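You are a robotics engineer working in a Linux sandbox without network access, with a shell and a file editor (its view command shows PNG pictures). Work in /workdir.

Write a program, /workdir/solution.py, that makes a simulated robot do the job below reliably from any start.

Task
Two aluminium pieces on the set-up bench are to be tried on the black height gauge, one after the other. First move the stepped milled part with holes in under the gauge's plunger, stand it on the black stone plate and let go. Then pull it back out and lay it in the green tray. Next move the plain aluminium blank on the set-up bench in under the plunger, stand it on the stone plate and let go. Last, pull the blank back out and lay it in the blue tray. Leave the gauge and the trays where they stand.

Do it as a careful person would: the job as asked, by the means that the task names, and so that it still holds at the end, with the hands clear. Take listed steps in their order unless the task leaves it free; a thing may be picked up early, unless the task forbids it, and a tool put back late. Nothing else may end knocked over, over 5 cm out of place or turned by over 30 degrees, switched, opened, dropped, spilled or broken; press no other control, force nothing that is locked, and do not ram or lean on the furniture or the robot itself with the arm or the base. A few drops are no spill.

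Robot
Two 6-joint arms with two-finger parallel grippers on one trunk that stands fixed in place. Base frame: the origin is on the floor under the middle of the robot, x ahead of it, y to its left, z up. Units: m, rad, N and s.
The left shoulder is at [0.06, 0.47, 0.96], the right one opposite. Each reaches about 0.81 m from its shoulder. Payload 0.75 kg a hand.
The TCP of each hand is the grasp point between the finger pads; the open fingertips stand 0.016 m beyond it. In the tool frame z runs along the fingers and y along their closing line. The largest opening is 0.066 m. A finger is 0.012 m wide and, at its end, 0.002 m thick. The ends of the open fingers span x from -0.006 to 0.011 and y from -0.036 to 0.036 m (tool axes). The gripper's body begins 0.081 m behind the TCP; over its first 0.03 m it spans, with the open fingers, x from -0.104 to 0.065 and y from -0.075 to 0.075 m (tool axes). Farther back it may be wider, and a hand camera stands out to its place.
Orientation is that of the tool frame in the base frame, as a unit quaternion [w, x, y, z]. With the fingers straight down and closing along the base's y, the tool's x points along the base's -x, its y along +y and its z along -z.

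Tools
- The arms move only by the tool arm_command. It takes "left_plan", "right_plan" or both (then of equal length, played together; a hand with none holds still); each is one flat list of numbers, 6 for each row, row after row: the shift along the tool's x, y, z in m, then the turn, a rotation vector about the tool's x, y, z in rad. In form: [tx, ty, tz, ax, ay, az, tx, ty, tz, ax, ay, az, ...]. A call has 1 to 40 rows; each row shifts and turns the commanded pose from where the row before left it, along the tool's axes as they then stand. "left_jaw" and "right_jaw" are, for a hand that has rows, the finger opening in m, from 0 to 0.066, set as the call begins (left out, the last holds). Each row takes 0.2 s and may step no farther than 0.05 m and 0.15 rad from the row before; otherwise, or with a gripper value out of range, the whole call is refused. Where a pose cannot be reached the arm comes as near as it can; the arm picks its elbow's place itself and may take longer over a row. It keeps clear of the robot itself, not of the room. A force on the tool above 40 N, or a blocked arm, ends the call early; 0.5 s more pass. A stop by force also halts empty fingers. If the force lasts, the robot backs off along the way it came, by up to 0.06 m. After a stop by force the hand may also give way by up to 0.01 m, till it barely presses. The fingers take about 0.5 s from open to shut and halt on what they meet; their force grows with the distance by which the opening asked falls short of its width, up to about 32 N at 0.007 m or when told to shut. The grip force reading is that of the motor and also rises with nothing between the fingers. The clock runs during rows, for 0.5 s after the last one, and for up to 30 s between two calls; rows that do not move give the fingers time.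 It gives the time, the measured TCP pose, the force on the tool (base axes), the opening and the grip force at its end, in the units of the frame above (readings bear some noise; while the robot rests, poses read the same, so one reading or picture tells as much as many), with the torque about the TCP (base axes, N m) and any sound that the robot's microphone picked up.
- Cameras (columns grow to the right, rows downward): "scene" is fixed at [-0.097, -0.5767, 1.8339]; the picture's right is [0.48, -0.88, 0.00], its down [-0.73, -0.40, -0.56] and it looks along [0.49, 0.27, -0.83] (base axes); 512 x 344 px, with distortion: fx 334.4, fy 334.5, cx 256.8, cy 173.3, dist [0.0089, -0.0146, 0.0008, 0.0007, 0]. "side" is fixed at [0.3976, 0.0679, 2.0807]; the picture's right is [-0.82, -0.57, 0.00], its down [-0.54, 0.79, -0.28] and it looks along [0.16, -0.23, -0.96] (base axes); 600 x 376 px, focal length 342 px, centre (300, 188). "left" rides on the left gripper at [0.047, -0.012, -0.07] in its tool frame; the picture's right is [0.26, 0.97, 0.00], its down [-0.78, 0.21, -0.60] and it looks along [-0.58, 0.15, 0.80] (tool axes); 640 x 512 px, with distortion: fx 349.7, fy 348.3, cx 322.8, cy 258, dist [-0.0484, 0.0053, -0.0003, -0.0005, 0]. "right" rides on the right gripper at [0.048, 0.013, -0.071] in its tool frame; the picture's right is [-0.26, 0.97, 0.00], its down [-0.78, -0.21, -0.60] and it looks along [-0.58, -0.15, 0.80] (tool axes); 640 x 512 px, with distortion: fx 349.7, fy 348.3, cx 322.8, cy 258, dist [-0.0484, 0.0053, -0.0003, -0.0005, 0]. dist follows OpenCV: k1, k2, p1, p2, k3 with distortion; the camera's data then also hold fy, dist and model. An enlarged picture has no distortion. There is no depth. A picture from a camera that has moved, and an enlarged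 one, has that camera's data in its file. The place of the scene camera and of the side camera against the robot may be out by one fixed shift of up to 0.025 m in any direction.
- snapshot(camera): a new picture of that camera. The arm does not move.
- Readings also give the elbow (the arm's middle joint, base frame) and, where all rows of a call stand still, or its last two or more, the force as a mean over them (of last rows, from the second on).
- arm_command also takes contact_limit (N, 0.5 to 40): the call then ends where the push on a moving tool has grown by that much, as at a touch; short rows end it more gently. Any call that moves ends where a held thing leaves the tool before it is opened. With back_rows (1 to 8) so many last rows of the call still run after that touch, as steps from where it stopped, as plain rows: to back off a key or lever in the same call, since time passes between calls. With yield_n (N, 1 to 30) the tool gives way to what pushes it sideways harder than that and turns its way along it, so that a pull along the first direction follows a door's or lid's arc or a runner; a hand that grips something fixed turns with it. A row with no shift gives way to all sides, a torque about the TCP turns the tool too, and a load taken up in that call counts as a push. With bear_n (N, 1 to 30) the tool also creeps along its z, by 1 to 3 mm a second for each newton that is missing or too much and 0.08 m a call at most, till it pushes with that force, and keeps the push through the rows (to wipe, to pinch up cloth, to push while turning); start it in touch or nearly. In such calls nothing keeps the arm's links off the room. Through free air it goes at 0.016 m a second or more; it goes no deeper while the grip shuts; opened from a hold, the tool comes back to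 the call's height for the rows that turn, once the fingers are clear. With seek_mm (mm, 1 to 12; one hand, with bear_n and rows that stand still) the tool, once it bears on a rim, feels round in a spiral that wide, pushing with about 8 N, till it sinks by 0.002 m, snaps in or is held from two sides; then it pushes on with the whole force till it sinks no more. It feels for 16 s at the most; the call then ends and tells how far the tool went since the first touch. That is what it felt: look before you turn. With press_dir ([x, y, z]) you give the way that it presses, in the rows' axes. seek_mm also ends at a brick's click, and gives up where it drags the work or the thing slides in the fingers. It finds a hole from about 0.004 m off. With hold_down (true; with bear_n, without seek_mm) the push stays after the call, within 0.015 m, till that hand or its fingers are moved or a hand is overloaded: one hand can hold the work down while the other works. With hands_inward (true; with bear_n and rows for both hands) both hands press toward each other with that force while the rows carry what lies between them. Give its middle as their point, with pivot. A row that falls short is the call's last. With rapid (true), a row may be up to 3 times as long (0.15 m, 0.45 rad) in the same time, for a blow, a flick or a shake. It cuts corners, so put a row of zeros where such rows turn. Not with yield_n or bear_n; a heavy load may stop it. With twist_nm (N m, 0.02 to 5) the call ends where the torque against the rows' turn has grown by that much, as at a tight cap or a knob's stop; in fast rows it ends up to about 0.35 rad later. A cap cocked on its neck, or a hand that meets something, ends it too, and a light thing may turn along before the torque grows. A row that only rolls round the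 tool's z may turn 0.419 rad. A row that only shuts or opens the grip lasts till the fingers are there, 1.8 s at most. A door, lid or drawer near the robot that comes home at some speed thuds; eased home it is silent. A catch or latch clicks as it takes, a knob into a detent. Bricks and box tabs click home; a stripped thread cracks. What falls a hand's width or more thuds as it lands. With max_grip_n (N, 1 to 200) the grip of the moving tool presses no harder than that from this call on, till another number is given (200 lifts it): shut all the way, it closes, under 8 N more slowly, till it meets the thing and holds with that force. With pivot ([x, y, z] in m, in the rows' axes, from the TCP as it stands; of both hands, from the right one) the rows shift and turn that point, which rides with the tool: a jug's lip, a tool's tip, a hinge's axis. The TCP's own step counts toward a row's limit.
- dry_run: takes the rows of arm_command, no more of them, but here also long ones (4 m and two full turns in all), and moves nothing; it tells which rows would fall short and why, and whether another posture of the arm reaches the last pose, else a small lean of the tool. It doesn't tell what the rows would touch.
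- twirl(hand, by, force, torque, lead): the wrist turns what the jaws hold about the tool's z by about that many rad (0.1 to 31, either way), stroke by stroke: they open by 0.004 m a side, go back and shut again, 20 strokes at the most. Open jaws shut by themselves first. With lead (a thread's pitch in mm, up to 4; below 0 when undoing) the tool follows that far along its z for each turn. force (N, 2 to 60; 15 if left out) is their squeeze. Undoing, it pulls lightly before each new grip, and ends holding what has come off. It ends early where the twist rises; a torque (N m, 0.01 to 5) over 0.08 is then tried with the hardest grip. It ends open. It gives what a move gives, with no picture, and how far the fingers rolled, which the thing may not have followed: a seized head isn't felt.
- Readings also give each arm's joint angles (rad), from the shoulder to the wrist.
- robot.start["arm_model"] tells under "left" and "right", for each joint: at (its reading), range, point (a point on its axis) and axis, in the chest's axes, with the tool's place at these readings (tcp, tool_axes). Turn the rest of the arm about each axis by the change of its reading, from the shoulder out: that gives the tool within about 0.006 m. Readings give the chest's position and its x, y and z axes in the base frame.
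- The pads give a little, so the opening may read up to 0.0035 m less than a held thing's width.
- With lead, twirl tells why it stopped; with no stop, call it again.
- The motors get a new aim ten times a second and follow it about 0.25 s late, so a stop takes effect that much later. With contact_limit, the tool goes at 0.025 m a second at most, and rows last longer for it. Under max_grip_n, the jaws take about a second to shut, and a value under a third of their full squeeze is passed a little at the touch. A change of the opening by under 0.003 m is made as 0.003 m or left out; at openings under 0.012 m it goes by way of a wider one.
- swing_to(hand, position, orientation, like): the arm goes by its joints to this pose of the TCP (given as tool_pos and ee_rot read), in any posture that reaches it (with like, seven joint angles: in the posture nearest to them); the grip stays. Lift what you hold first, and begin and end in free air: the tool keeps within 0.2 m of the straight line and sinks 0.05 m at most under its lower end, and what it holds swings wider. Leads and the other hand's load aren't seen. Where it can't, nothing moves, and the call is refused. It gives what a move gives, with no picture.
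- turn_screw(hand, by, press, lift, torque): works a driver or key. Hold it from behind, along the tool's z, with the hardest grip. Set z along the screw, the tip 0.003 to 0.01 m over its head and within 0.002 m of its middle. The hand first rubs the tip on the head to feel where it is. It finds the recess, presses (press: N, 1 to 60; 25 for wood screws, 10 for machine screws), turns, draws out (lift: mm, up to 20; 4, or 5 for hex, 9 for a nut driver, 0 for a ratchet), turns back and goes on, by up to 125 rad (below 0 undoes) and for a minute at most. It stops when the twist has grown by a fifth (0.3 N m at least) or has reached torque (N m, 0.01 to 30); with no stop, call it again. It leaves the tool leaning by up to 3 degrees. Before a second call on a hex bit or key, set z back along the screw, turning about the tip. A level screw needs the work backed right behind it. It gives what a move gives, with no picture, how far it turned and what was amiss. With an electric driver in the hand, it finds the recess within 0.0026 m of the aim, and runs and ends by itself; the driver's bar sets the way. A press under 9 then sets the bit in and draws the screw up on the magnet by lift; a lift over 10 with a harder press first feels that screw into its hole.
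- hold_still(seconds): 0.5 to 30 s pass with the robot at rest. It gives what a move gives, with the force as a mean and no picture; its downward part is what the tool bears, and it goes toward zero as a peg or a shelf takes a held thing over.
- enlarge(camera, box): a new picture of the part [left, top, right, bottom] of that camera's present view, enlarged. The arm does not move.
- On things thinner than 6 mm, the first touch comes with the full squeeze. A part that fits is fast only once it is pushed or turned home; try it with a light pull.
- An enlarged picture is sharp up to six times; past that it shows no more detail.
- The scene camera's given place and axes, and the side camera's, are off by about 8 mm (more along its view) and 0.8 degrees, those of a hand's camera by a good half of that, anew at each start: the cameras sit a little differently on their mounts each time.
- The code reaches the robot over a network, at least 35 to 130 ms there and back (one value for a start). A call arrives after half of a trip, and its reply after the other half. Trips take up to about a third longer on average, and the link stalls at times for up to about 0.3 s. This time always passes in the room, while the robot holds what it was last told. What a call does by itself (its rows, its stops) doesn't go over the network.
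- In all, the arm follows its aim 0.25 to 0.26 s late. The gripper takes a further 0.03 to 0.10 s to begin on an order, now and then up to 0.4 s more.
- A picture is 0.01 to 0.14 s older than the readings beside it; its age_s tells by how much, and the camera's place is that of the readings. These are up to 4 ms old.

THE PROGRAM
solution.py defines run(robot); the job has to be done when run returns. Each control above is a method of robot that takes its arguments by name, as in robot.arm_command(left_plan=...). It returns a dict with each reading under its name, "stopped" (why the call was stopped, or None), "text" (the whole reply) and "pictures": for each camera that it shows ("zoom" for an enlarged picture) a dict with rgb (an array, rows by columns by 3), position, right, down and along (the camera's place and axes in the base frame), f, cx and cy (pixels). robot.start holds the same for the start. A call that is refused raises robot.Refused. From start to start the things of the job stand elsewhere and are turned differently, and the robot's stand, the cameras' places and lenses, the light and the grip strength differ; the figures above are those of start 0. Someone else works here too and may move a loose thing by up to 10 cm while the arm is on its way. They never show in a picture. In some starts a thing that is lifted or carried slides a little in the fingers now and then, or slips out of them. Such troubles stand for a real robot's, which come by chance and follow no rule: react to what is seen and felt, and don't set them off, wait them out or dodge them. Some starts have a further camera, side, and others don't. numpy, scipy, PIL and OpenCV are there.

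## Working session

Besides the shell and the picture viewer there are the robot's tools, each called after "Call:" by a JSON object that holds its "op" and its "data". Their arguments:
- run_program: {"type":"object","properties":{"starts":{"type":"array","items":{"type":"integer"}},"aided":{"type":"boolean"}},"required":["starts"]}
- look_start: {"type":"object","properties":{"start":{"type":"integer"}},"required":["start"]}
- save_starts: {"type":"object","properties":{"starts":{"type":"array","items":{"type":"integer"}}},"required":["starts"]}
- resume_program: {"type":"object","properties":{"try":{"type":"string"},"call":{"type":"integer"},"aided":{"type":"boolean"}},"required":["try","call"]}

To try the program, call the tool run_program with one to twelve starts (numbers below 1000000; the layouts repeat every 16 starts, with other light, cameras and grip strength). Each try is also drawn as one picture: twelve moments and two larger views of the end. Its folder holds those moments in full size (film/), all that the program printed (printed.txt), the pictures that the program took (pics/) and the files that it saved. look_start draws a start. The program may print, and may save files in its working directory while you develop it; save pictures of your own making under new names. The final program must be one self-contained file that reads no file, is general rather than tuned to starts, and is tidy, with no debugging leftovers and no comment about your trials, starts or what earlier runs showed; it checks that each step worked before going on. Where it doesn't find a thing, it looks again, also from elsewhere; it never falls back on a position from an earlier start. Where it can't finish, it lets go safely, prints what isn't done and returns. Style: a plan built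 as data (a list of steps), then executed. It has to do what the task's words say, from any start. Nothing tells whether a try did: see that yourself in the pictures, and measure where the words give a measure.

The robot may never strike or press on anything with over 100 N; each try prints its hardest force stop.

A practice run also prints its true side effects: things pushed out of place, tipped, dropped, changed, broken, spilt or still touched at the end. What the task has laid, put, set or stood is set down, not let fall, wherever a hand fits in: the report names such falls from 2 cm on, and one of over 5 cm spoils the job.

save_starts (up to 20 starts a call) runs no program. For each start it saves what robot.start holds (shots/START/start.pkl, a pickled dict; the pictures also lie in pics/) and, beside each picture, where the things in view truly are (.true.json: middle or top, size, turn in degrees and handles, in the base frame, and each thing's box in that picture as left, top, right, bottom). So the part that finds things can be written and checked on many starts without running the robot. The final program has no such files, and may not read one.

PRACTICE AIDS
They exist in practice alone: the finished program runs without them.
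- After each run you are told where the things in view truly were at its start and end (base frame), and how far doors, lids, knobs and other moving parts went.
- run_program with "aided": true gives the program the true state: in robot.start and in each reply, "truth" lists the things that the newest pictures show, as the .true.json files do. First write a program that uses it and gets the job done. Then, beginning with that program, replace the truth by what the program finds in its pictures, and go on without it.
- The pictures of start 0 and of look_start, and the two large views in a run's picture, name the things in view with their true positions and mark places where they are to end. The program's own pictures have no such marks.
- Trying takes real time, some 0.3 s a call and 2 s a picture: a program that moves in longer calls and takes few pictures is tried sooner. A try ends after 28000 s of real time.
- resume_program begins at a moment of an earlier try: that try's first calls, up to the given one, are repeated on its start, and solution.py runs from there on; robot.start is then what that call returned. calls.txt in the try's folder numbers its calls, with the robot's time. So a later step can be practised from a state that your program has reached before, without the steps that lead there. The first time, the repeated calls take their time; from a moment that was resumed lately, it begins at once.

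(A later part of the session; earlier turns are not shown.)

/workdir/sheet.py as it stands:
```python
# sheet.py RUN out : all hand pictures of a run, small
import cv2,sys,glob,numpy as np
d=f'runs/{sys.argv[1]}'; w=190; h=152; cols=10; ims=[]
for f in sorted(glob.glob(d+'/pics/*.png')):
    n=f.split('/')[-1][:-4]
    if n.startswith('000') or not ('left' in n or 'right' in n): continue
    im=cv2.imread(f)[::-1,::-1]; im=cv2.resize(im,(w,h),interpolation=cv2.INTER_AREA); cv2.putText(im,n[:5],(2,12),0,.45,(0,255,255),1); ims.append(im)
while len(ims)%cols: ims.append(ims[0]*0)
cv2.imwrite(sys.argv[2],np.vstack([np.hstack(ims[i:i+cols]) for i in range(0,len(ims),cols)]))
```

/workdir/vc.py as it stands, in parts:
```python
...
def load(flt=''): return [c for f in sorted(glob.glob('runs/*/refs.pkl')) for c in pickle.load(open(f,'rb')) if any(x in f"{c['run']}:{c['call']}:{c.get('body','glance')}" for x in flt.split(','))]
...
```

View /workdir/v/s196.png

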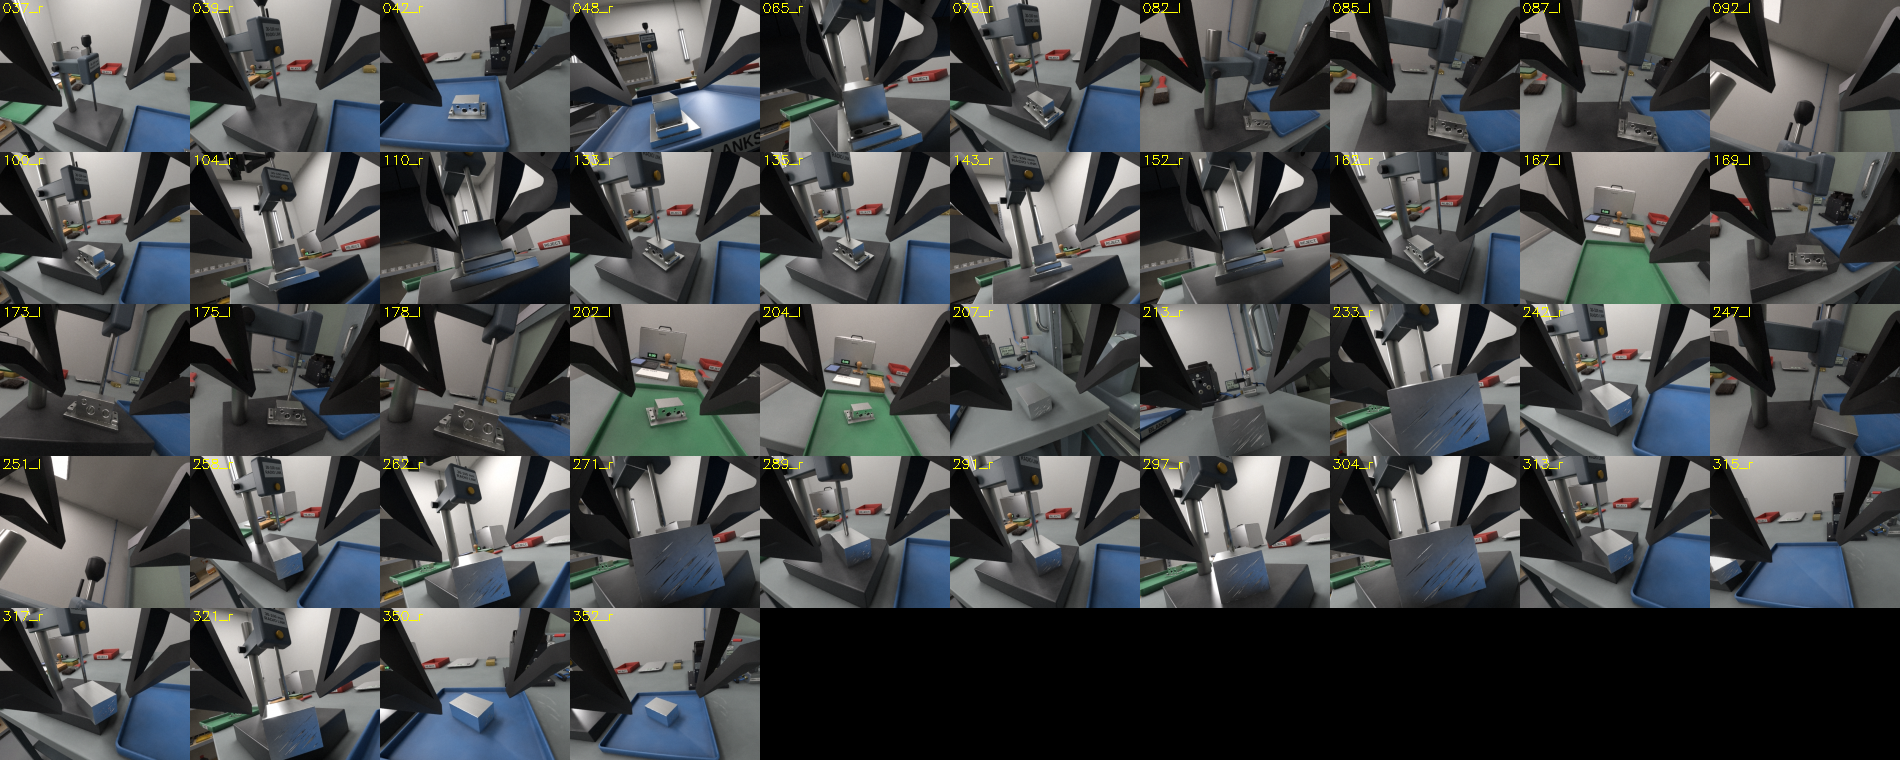

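View /workdir/v/s198.png

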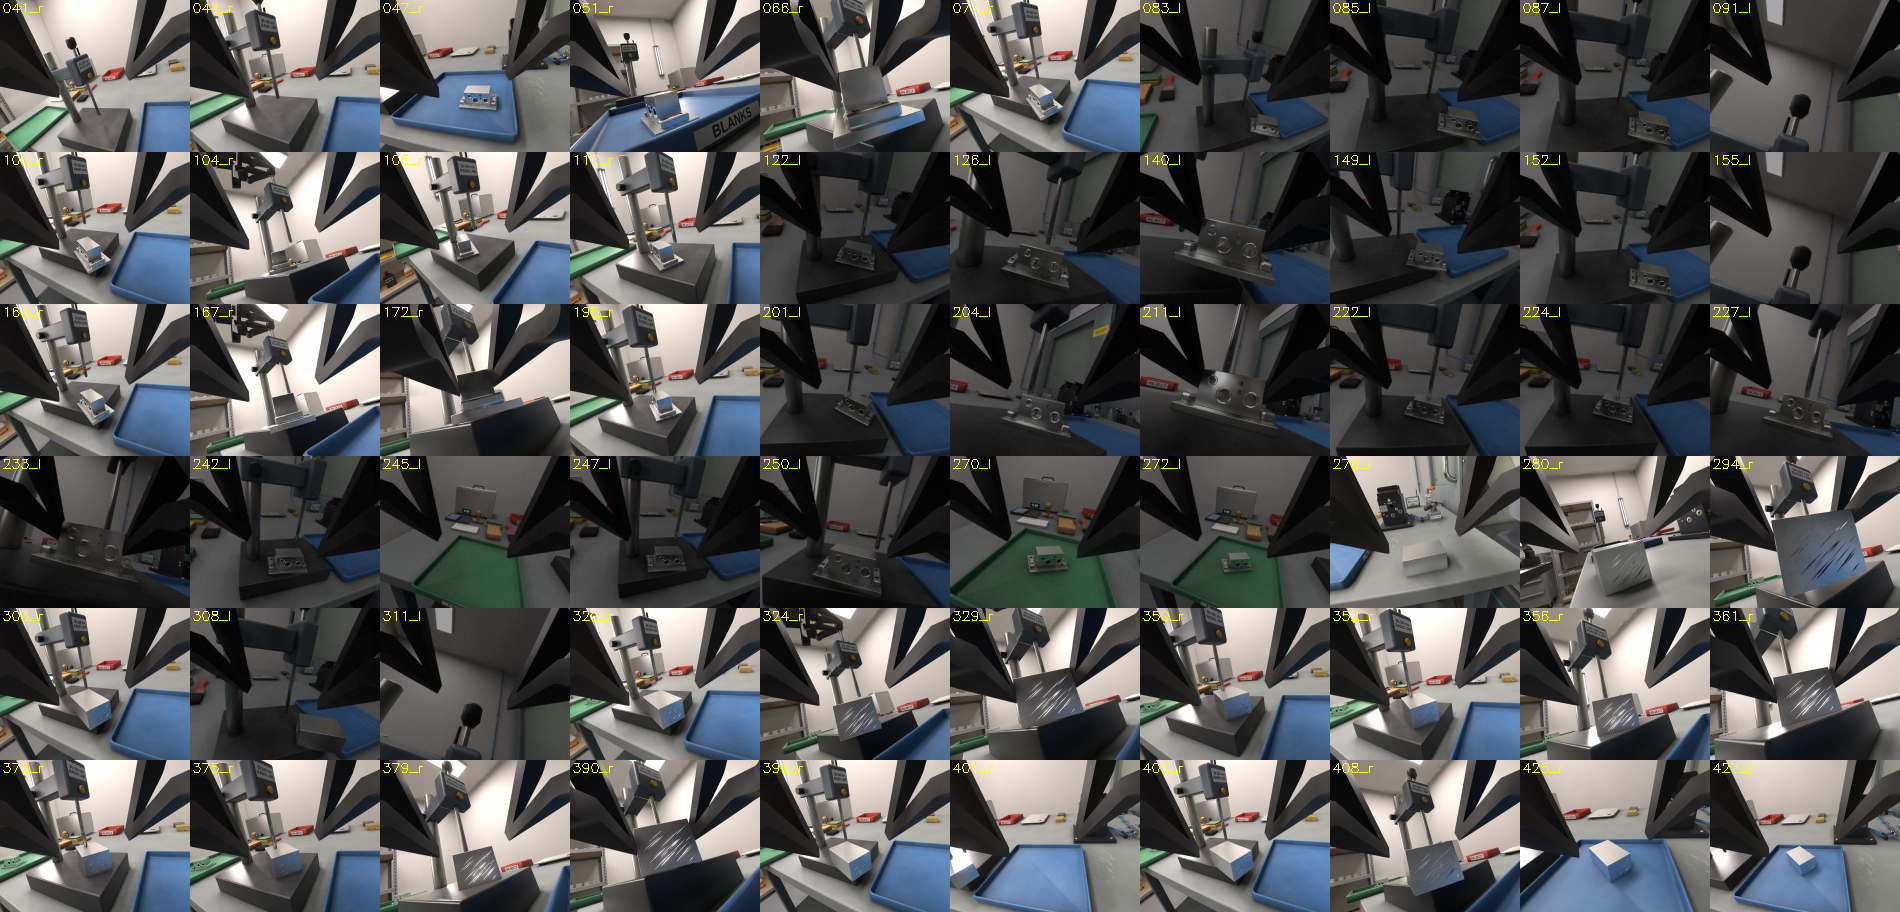

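View /workdir/v/s202.png

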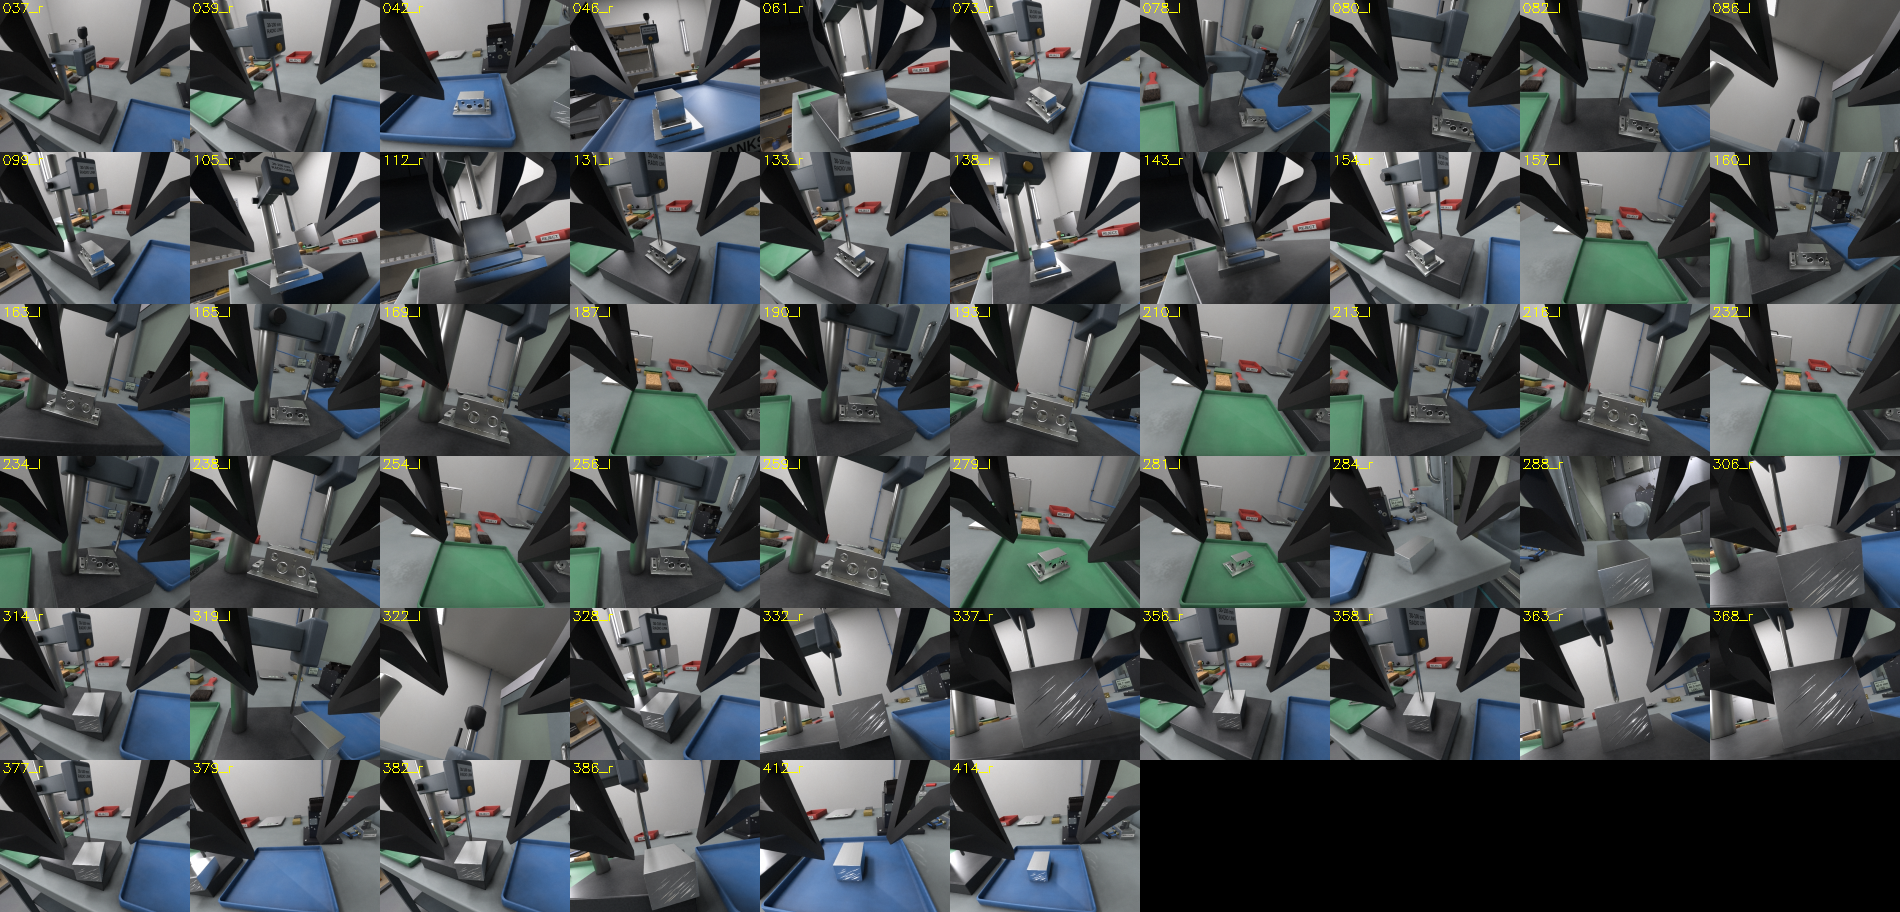

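View /workdir/v/s203.png

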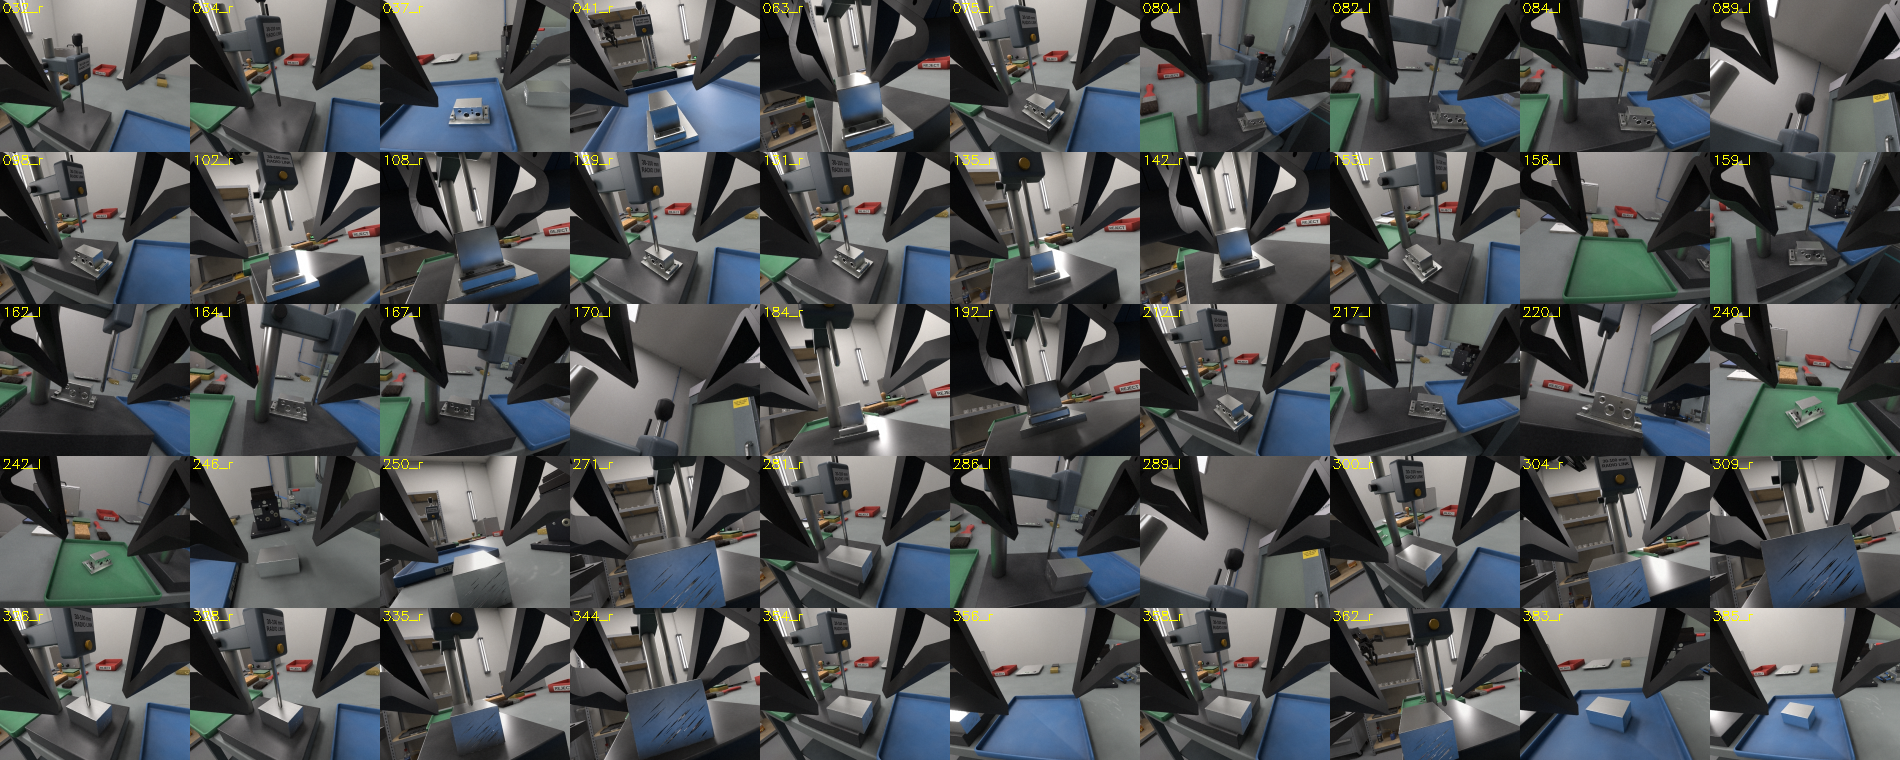

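View /workdir/v/s205.png

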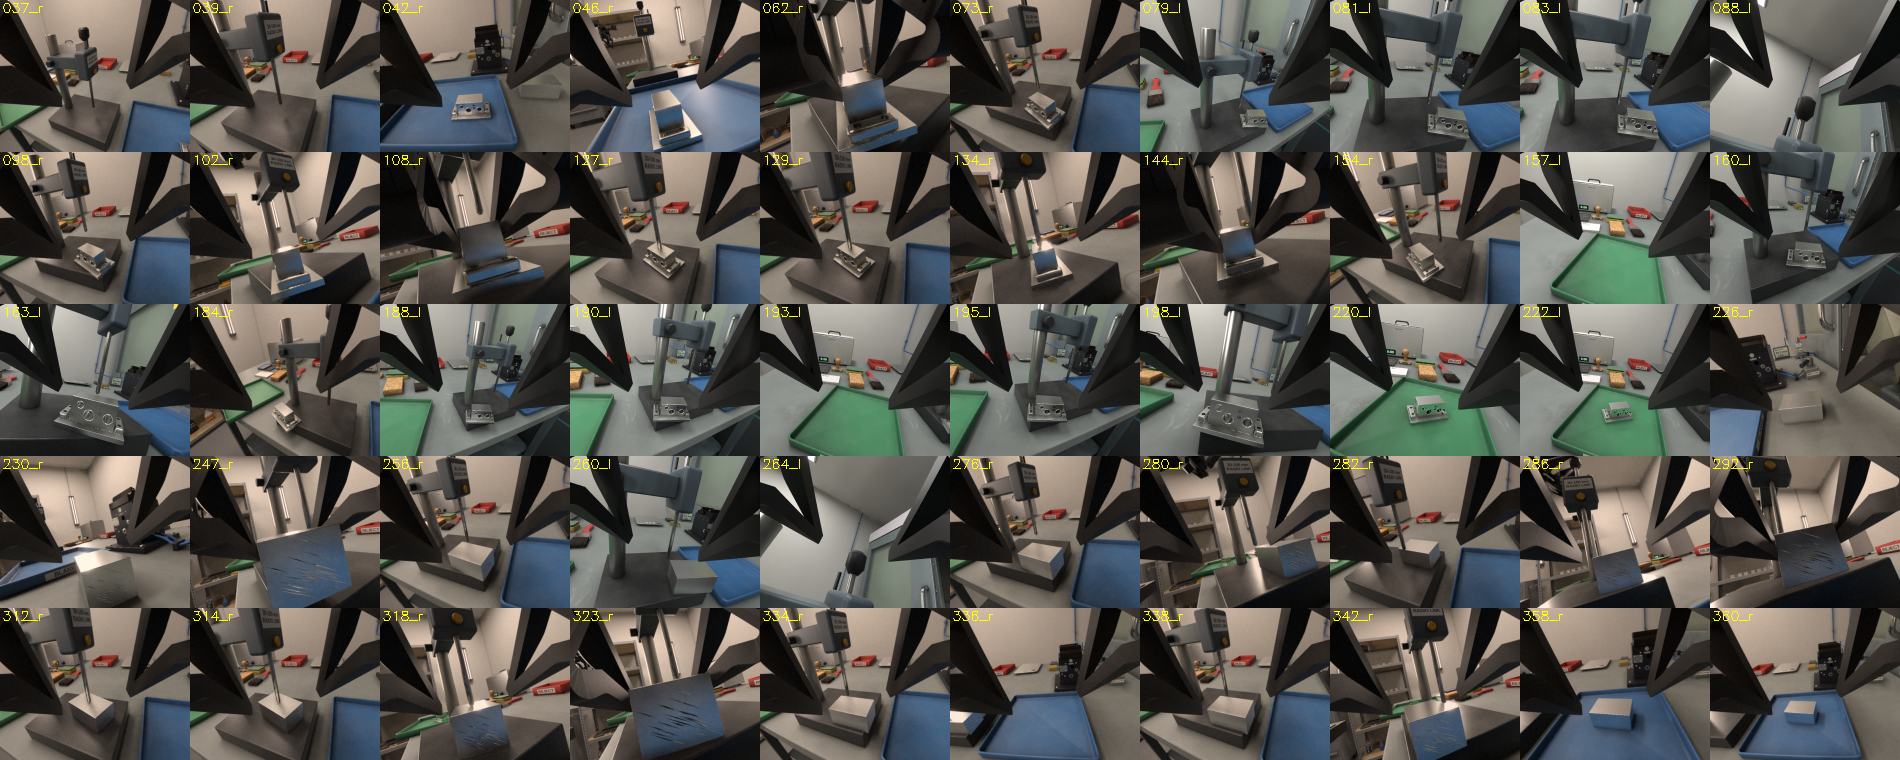

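```bash
cd /workdir && cat > sheet2.py <<'E'
# the hand pictures taken twice from the same place in a row (check after a step, first look of the next), per run
import cv2,sys,glob,json,numpy as np
w,h=200,160; rows=[]
for s in sys.argv[2:]:
    fs=[f for f in sorted(glob.glob(f'runs/{sys.argv[1]}_start{s}/pics/*.png')) if ('left' in f or 'right' in f) and '/000' not in f]
    P=[np.array(json.load(open(f[:-4]+'.json'))['position']) for f in fs]; ims=[]
    for i in range(2,len(fs)-1):
        a,b=[f.split('/')[-1][:-4] for f in fs[i:i+2]]
        if a[4:]==b[4:] and int(b[:3])-int(a[:3])<=2 and np.linalg.norm(P[i]-P[i+1])<.11 and i>9:
            im=cv2.imread(fs[i])[::-1,::-1][60:460,70:570]; im=cv2.resize(im,(w,h),interpolation=cv2.INTER_AREA); cv2.putText(im,s+' '+a[:5],(2,12),0,.45,(0,255,255),1); ims.append(im)
    ims=ims[:8]
    while len(ims)<8: ims.append(np.zeros((h,w,3),np.uint8))
    rows.append(np.hstack(ims))
cv2.imwrite('v/a.png',np.vstack(rows))
E
python3 sheet2.py 060 197 199 200 201 204 206 207; sed -n 400,720p src/g_job.py
```

```text
    def get_bearings(self, arm):
        """Before an arm first goes near anything, it looks at the gauge to learn how far its readings are off."""
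        if arm not in self.acquainted:
            self.acquainted.add(arm)
            self.look_at(arm, self.gauge, 0.25)
            self.look_at(arm, self.gauge, 0.16)

    # Moving

    def busy_hands(self, arm):
        """The other hand, if it holds something; else it is at rest."""
        return [hand_body(other.side, other.gap, other.pose) for other in self.arms if other is not arm and other.held]

    def obstacles(self, arm):
        """What an empty hand has to keep clear of."""
        return [self.gauge.lifted(self.rise) if body is self.gauge and self.rise else body
                for body in self.map.placed()] + self.busy_hands(arm)

    def rest(self, arm):
        if not arm.held and np.abs(arm.joints - resting(arm)).max() > 0.2:
            arm.follow(travelling_way(arm, resting(arm), self.obstacles(arm)), 0.04, learn=False)

    def travel(self, arm, joints):
        self.rest(self.other(arm))
        arm.follow(travelling_way(arm, joints, self.obstacles(arm)), 0.04, learn=False)

    def come_near(self, arm, pose, body, looks=0):
        """Bring the hand just short of a pose at the body, and say whether the body shows there, unmoved.

        The more looks from farther off have found it there, the less clearly it has to show.
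        """
        before = body.pose
        self.travel(arm, arm.joints_for(backed(pose, STAND_OFF)))
        arm.reach(backed(pose, LOOKOUT), 0.004)
        seen = self.map.sight(self.hand_view(arm), body, 0.05, SEEN - 0.06 * looks)
        if seen and separation(body.pose, before) < 0.008:
            return True
        self.look_at(arm, body)
        return False

    @staticmethod
    def close_on(arm, pose, body, width, force):
        """Go in to the pose and shut the fingers; their opening has to show the width of the body."""
        arm.reach(backed(pose, 0.035), 0.002)
        arm.reach(pose)
        hold = inverse(body.pose) @ arm.pose
        arm.held = Held(body, squared(hold) if isinstance(body, Piece) and not body.is_tilted else hold, width)
        arm.jaw(0.0, force)
        if abs(arm.gap - width) > 0.0065:
            raise Setback(f"the {arm.side} hand has not got the {body.name}")

    def move(self, piece, plan):
        """Look at the piece, grip it, carry out the Motion that plan() gives then, let go, and return that Motion."""
        motion = plan()
        self.hold_plunger(motion.rise)
        self.look_at(motion.arm or self.nearest_arm(piece), piece)
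        for looks in range(4):
            motion = plan()
            self.hold_plunger(motion.rise)
            if motion.arm is None:
                return motion
            arm = motion.arm
            if not self.come_near(arm, piece.pose @ motion.hold, piece, looks):
                continue
            if motion.manner in (DRAG, PUSH):
                self.nudge(arm, piece, motion)
            else:
                self.close_on(arm, piece.pose @ motion.hold, piece, motion.width, 200.0)
                (self.lift_over if motion.manner == LIFT else self.slide)(arm, motion.way)
                self.set_down(arm)
            self.hold_plunger(0.0)
            return motion
        raise Setback(f"the {piece.name} does not keep its place")

    def slide(self, arm, way):
        """Slide the held piece along the way, with an early glance at the gauge. A stretched arm leans on it."""
        piece = arm.held.body
        way = [partway(arm.pose, way[0], 0.5), way[0]] if len(way) == 1 else way
        for i, pose in enumerate(way, 1):
            lifted = apply(pose @ inverse(arm.held.hold), piece.points)[:, 2].min() > piece.place[2] + 0.004
            stretched = min(arm.joints[2], arm.joints_for(pose)[2]) < 0.8
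            arm.bias *= lifted == (arm.load > 0)
            arm.load = piece.mass if lifted else -0.3 if stretched else -0.1
            arm.line(pose, 0.008, learn=False)
            if i == 1:
                self.glance(arm)
            goal = pose if lifted else shifted(pose, UP * (arm.pose - pose)[2, 3])
            arm.settle(goal, 0.002, 3 if i == len(way) else 1)

    def lift_over(self, arm, way):
        """Lift the held piece and bring it to just above the end of the way."""
        piece = arm.held.body
        route = carrying_way(arm, piece, arm.held.hold, arm.pose, way[-1], self.map.placed(but=piece))
        if route is None:
            raise Setback(f"there is no free way for the {piece.name}")
        arm.load = piece.mass
        arm.reach(arm.pose_at(route[0]), 0.003)
        for part in np.array_split(route[1:], len(route) // 7 + 1):
            arm.follow(part, 0.016)
        self.glance(arm)
        arm.reach(shifted(way[-1], UP * 0.006), 0.0025)

    def nudge(self, arm, piece, motion):
        """Take shut fingers along the way of the Motion, bearing down if they drag, and take the hand off."""
        way, dragging = piece.pose @ motion.way, motion.manner == DRAG
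        arm.jaw(0.0, 10.0)
        try:
            arm.reach(way[0], 0.003)
            arm.load = -0.9 * dragging
            for pose in way[1:]:
                arm.line(pose, 0.006, learn=False)
            piece.pose = motion.goal
        finally:
            self.map.loosen(piece, piece.doubt(0.01, 0.3), keep=1.0)
            arm.load = 0.0
            if dragging:
                arm.line(shifted(arm.pose, UP * HOOK_DEPTH), 0.006, learn=False)
            arm.line(backed(arm.pose, STAND_OFF))
            arm.jaw(OPEN)

    def carry(self, piece, goals):
        """Carry the piece to one of goals(); where that is hard or cannot be done, first to a handier pose."""
        def plan():
            nonlocal direct
            wanted = goals()
            direct = self.best_motion(piece, piece.pose, wanted)
            if direct.cost < wanted[1].min(initial=np.inf) + 6:
                return direct
            options = [(motion.cost + min(self.best_motion(piece, motion.goal, wanted).cost, 100) + 3 * moves, motion)
                       for motion in self.detours(piece)]
            return min([(direct.cost, direct), *options], key=lambda option: option[0])[1]

        direct = None
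        for moves in range(5):
            motion = self.move(piece, plan)
            if motion.arm is None:
                break
            self.look_at(motion.arm, piece)
            if motion is direct:
                return
        raise Setback(f"the {piece.name} lies where no hand can carry it from")

    def note_place(self, arm, doubt):
        """Put the held piece on the map, upright on what is under it, and say how high above that it is."""
        piece = arm.held.body
        pose = arm.pose @ inverse(arm.held.hold)
        piece.fallen |= piece.is_tilted
        piece.pose = self.map.stood(piece, pose)
        self.map.loosen(piece, piece.doubt(doubt, 14 * doubt), keep=1.0)
        return (apply(pose, piece.points)[:, 2].min() if piece.fallen else pose[2, 3]) - piece.place[2]

    def set_down(self, arm):
        """Lower the held piece onto what is under it, let go, and draw the hand back."""
        arm.line(shifted(arm.pose, -UP * (self.note_place(arm, 0.006) + 0.004)), 0.006, learn=False)
        self.release(arm)

    def put_by(self, arm):
        """Bring the held piece, upright, over the nearest level spot that has room for it, and set it down."""
        piece, steps = arm.held.body, span(-0.08, 0.08, 0.01)
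        height = max(self.note_place(arm, 0.0), 0.0) + piece.place[2]
        places = piece.place + np.column_stack(combinations(steps, steps, 0.0))
        costs = np.linalg.norm(places - piece.place, axis=1) / 0.003
        places[:, 2] = self.map.floor(places)
        costs[~self.map.is_level(places, 0.012) | (places[:, 2] > height)] = np.inf
        goals = free_goals(piece, upright(places, piece.yaw), costs, self.map.placed(but=piece))[0]
        if len(goals) and not piece.fallen:
            arm.line(shifted(goals[0, 0], UP * (height - goals[0, 0, 2, 3])) @ arm.held.hold, 0.008)
        self.set_down(arm)

    @staticmethod
    def release(arm):
        """Stop bearing down, so that the hand does not sag; then open it and draw it back."""
        pose, arm.load, arm.bias = arm.pose, 0.0, np.zeros((2, 6))
        with suppress(Setback):
            arm.follow(arm.joints[None], 0.01, learn=False)
        arm.jaw(OPEN)
        arm.held = None
        arm.line(backed(pose, 0.03), 0.01)
        arm.line(backed(pose, STAND_OFF))

    def hold_plunger(self, rise):
        """Have the left hand hold the plunger up by rise, or, if that is zero, not at all."""
        if rise != self.rise:
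            self.let_go()
            if rise:
                self.lift_plunger(rise)

    def lift_plunger(self, rise):
        """Have the left hand take the plunger by its knob and lift it."""
        arm, gauge = self.left, self.gauge
        self.look_at(arm, gauge, 0.16)
        for looks in range(3):
            hold = plunger_hold(arm, gauge, rise)
            if hold is None:
                raise Setback("the plunger is out of the left hand's reach")
            grip = inverse(gauge.pose) @ hold
            if self.come_near(arm, hold, gauge, looks):
                self.close_on(arm, gauge.pose @ grip, gauge, KNOB_WIDTH, 14.0)
                arm.line(shifted(arm.pose, UP * rise), 0.006)
                arm.settle(shifted(gauge.pose @ arm.held.hold, UP * rise), 0.003)
                self.rise = rise
                return
        raise Setback("the gauge does not show clearly")

    def lower_plunger(self):
        """Ease the plunger down till it all but rests, on a piece if one is under it, and let go."""
        arm = self.left
        tops = [PLATE_TOP + body.height for body in self.map.placed()
                if isinstance(body, Piece) and self.bears_plunger(body)]
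        rise = max(tops + [PLUNGER_TIP]) - PLUNGER_TIP + 0.003
        arm.line(shifted(self.gauge.pose @ arm.held.hold, UP * rise), 0.005, learn=False)
        self.rise = 0.0
        self.release(arm)

    def let_go(self):
        """Set down whatever the hands still hold."""
        for arm in self.arms:
            if arm.held and arm.held.body is self.gauge:
                self.lower_plunger()
            elif arm.held and abs(arm.gap - arm.held.width) < 0.0065:
                self.put_by(arm)
            elif arm.held:
                self.note_place(arm, 0.02)
                arm.held.body.fallen = True
                self.release(arm)
        return True

    def set_right(self, piece):
        """Find where a fallen piece has come to rest; unless it stands, turn it upright, if need be in stages."""
        def plan():
            goals = self.righting_goals(piece)
            return best_of(plan_righting(arm, piece, *goals, self.map.placed(but=piece)) for arm in self.arms)

        for _ in range(4):
            if piece.fallen:
                self.find_fallen(piece)
            if not piece.is_tilted:
                return True
            if self.move(piece, plan).arm is None:
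                raise Setback(f"there is no way to grip the fallen {piece.name}")
        return False

    def recover(self):
        """Put in order what a setback has left behind."""
        return self.let_go() and all(self.set_right(body) for body in self.map.placed() if isinstance(body, Piece))


Step = namedtuple("Step", "words action things")

PLAN = [
    Step("bring the arms to rest", Job.get_ready, ()),
    Step("find the gauge, the trays and the pieces", Job.survey, ()),
    Step("stand the milled part on the stone plate", Job.stand_on_plate, ("milled part", "green tray")),
    Step("move the milled part in under the plunger and let go", Job.slide_under, ("milled part", "green tray")),
    Step("pull the milled part back out", Job.pull_out, ("milled part", "green tray")),
    Step("lay the milled part in the green tray", Job.lay, ("milled part", "green tray")),
    Step("stand the blank on the stone plate", Job.stand_on_plate, ("blank", "blue tray")),
    Step("move the blank in under the plunger and let go", Job.slide_under, ("blank", "blue tray")),
    Step("pull the blank back out", Job.pull_out, ("blank", "blue tray")),
    Step("lay the blank in the blue tray", Job.lay, ("blank", "blue tray")),
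    Step("take the hands clear", Job.stand_clear, ()),
]
TRIES = 8


def attempt(action, *arguments):
    """Run an action, and say whether it worked."""
    try:
        return action(*arguments)
    except Setback as setback:
        print("Setback:", setback)
        return False


def run(robot):
    """Carry out the plan. Where a step keeps failing, let go, take the hands clear and say what is not done."""
    job = Job(robot)
    for number, step in enumerate(PLAN):
        things = [job.things[name] for name in step.things]
        if any(attempt(job.recover) and attempt(step.action, job, *things) for _ in range(TRIES)):
            print("Done:", step.words)
        else:
            any(attempt(job.let_go) for _ in range(TRIES))
            attempt(job.stand_clear)
            print("Not done:", "; ".join(left.words for left in PLAN[number:-1]))
            return
```

View /workdir/v/a.png

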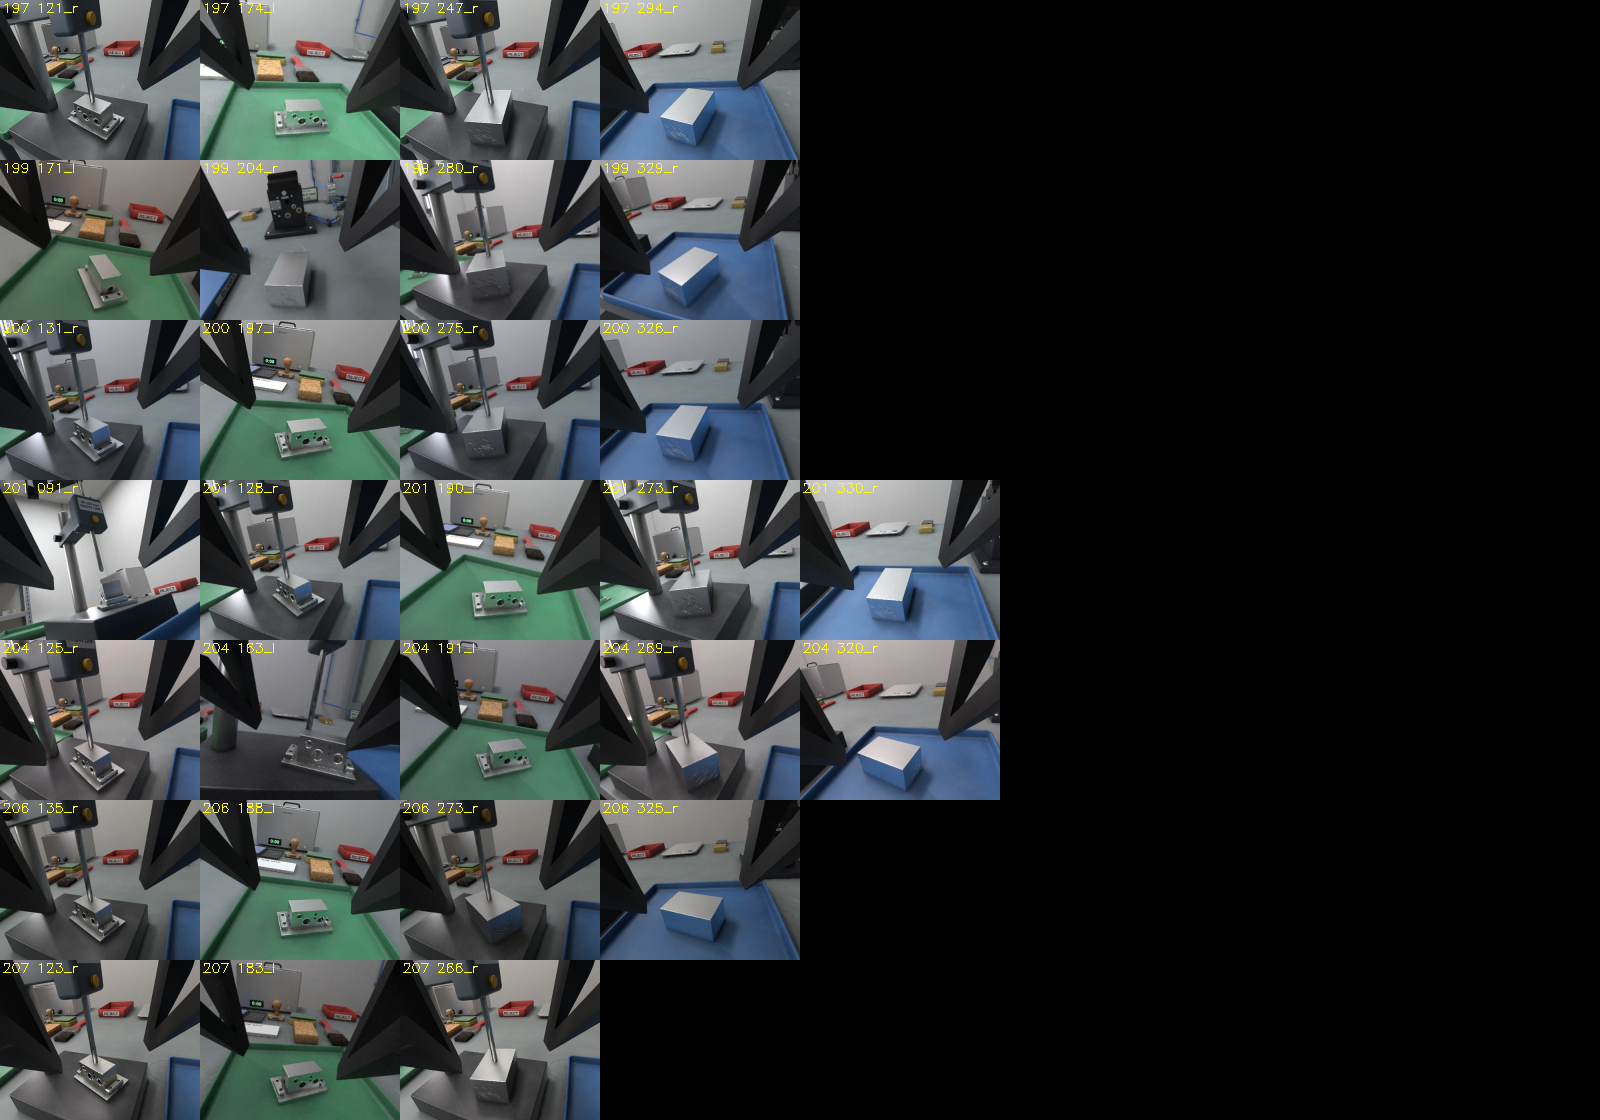

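```bash
cd /workdir && python3 sheet.py 060_start199 v/s199.png && grep -n "def carrying_way" -A48 src/f_plan.py; grep -n "def cramp" -A8 src/*.py; grep -n "def squared" -A14 src/*.py
```

```text
337:def carrying_way(arm, piece, hold, start, end, obstacles):
338-    """Joints from above start to above end that keep the hand and its piece low but clear; None if there are none.
339-
340-    The way bows toward the robot to pass what is tall, and dips the hand to keep the wrist from straightening.
341-    Where the load is too much for the shoulder, the elbow does the lifting.
342-    """
343-    points = np.vstack([arm.points, hand_points(arm.side, piece.width), apply(inverse(hold), piece.points)])
344-    points, first = np.unique(points, axis=0), arm.joints_for(start)
345-    lifts, line = span(0.012, 0.08, 0.004), straight(start, end, 0.012)
346-    steps = np.arange(len(line))
347-    middle = np.sin(steps / steps[-1] * np.pi).clip(0) ** 0.6
348-    lean = min(first[1], arm.joints_for(end)[1]) if arm.overstrain(first, piece.mass) else -np.pi
349-    best = np.inf, None
350-    for extra, bow, dip in sorted((20 * bow + dip / 15, bow, dip) for bow in span(0, 0.1, 0.02) for dip in (0, 9, 18)):
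351-        if extra >= best[0]:
352-            break
353-        way = shifted(line @ frame(turn(LEFT, dip * DEGREE * middle)), -np.outer(middle, AHEAD * bow))
354-        joints = arm.chain.leant(arm.joints_for(shifted(way[:, None], np.outer(lifts, UP))), lean)
355-        poses = arm.pose_at(joints)
356-        room = np.minimum(clearance(points, poses, obstacles), 0.019)
357-        lowest = (room >= room.max(1, keepdims=True) - 0.002).argmax(1)
358-        chosen = steps, (lowest - 2 * (np.abs(steps[:, None] - steps) - 1).clip(0)).max(1)
359-        cost = extra + cramp(room[chosen].min(), 0.017) + 0.5 * arm.effort(poses[chosen], piece.mass).mean()
360-        if cost < best[0]:
361-            best = cost, joints[chosen]
362-    return best[1]
363-
364-
365-def drawn_back(arm, joints):
366-    """Joints that have the hand steeper, higher and nearer the shoulder."""
367-    pose = arm.pose_at(joints)
368-    position = pose[:3, 3] + UP * 0.06 - 0.08 * level(joints[0])
369-    heading = joints[0] + 0.6 * wrapped(bearing(pose[:, 1]) - np.pi / 2 - joints[0])
370-    return arm.joints_for(tool_pose(position, heading, 60 * DEGREE), least_bend=0.5)
371-
372-
373-def drawn_in(arm, joints):
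374-    """Joints that have the hand nearer the shoulder, and no higher."""
375-    return arm.joints_for(shifted(arm.pose_at(joints), -0.08 * level(joints[0])))
376-
377-
378-def resting(arm):
379-    return arm.chain.joints(tool_pose(arm.chain.shoulder + (0.3, 0.0, 0.15), 0.0, 75 * DEGREE))
380-
381-
382-def leg(arm, start, end):
383-    """Joints from start to end, with the hand going straight where the arm can do that smoothly."""
384-    joints = arm.joints_for(straight(arm.pose_at(start), arm.pose_at(end), 0.01))
385-    smooth = np.abs(np.diff(joints, axis=0)).max() < 0.25 and joints[:, 4].min() > arm.LOW[4]
src/f_plan.py:29:def cramp(room, wanted=0.014):
src/f_plan.py-30-    """A cost that grows as room gets scarce."""
src/f_plan.py-31-    return np.where(room < LEAST_ROOM, np.inf, (np.maximum(wanted - room, 0) / 0.005) ** 2)
src/f_plan.py-32-
src/f_plan.py-33-
src/f_plan.py-34-def least(things, costs, count):
src/f_plan.py-35-    """At most that many of the things, those of least finite cost, and their costs."""
src/f_plan.py-36-    best = np.argsort(costs)[:min(np.isfinite(costs).sum(), count)]
src/f_plan.py-37-    return things[best], costs[best]
src/f_plan.py:58:def squared(hold):
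src/f_plan.py-59-    """A hold of a piece once the shutting fingers have turned the piece square to them."""
src/f_plan.py-60-    pad = (hold @ PAD)[..., :3, 3]
src/f_plan.py-61-    return upright(pad, -wrapped(bearing(hold[..., 1]), np.pi / 2)) @ shifted(hold, -pad)
src/f_plan.py-62-
src/f_plan.py-63-
src/f_plan.py-64-def leaving_effort(arm, poses):
src/f_plan.py-65-    """The effort of drawing the hand back along its fingers from the poses; its last part need not be exact."""
src/f_plan.py-66-    return 0.3 * arm.effort(backed(poses, 0.025)) + 0.2 * arm.effort(backed(poses, STAND_OFF), least_bend=0.3)
src/f_plan.py-67-
src/f_plan.py-68-
src/f_plan.py-69-def approach_effort(arm, poses, load=0.0):
src/f_plan.py-70-    return arm.effort(poses, load) + leaving_effort(arm, poses)
src/f_plan.py-71-
src/f_plan.py-72-
```

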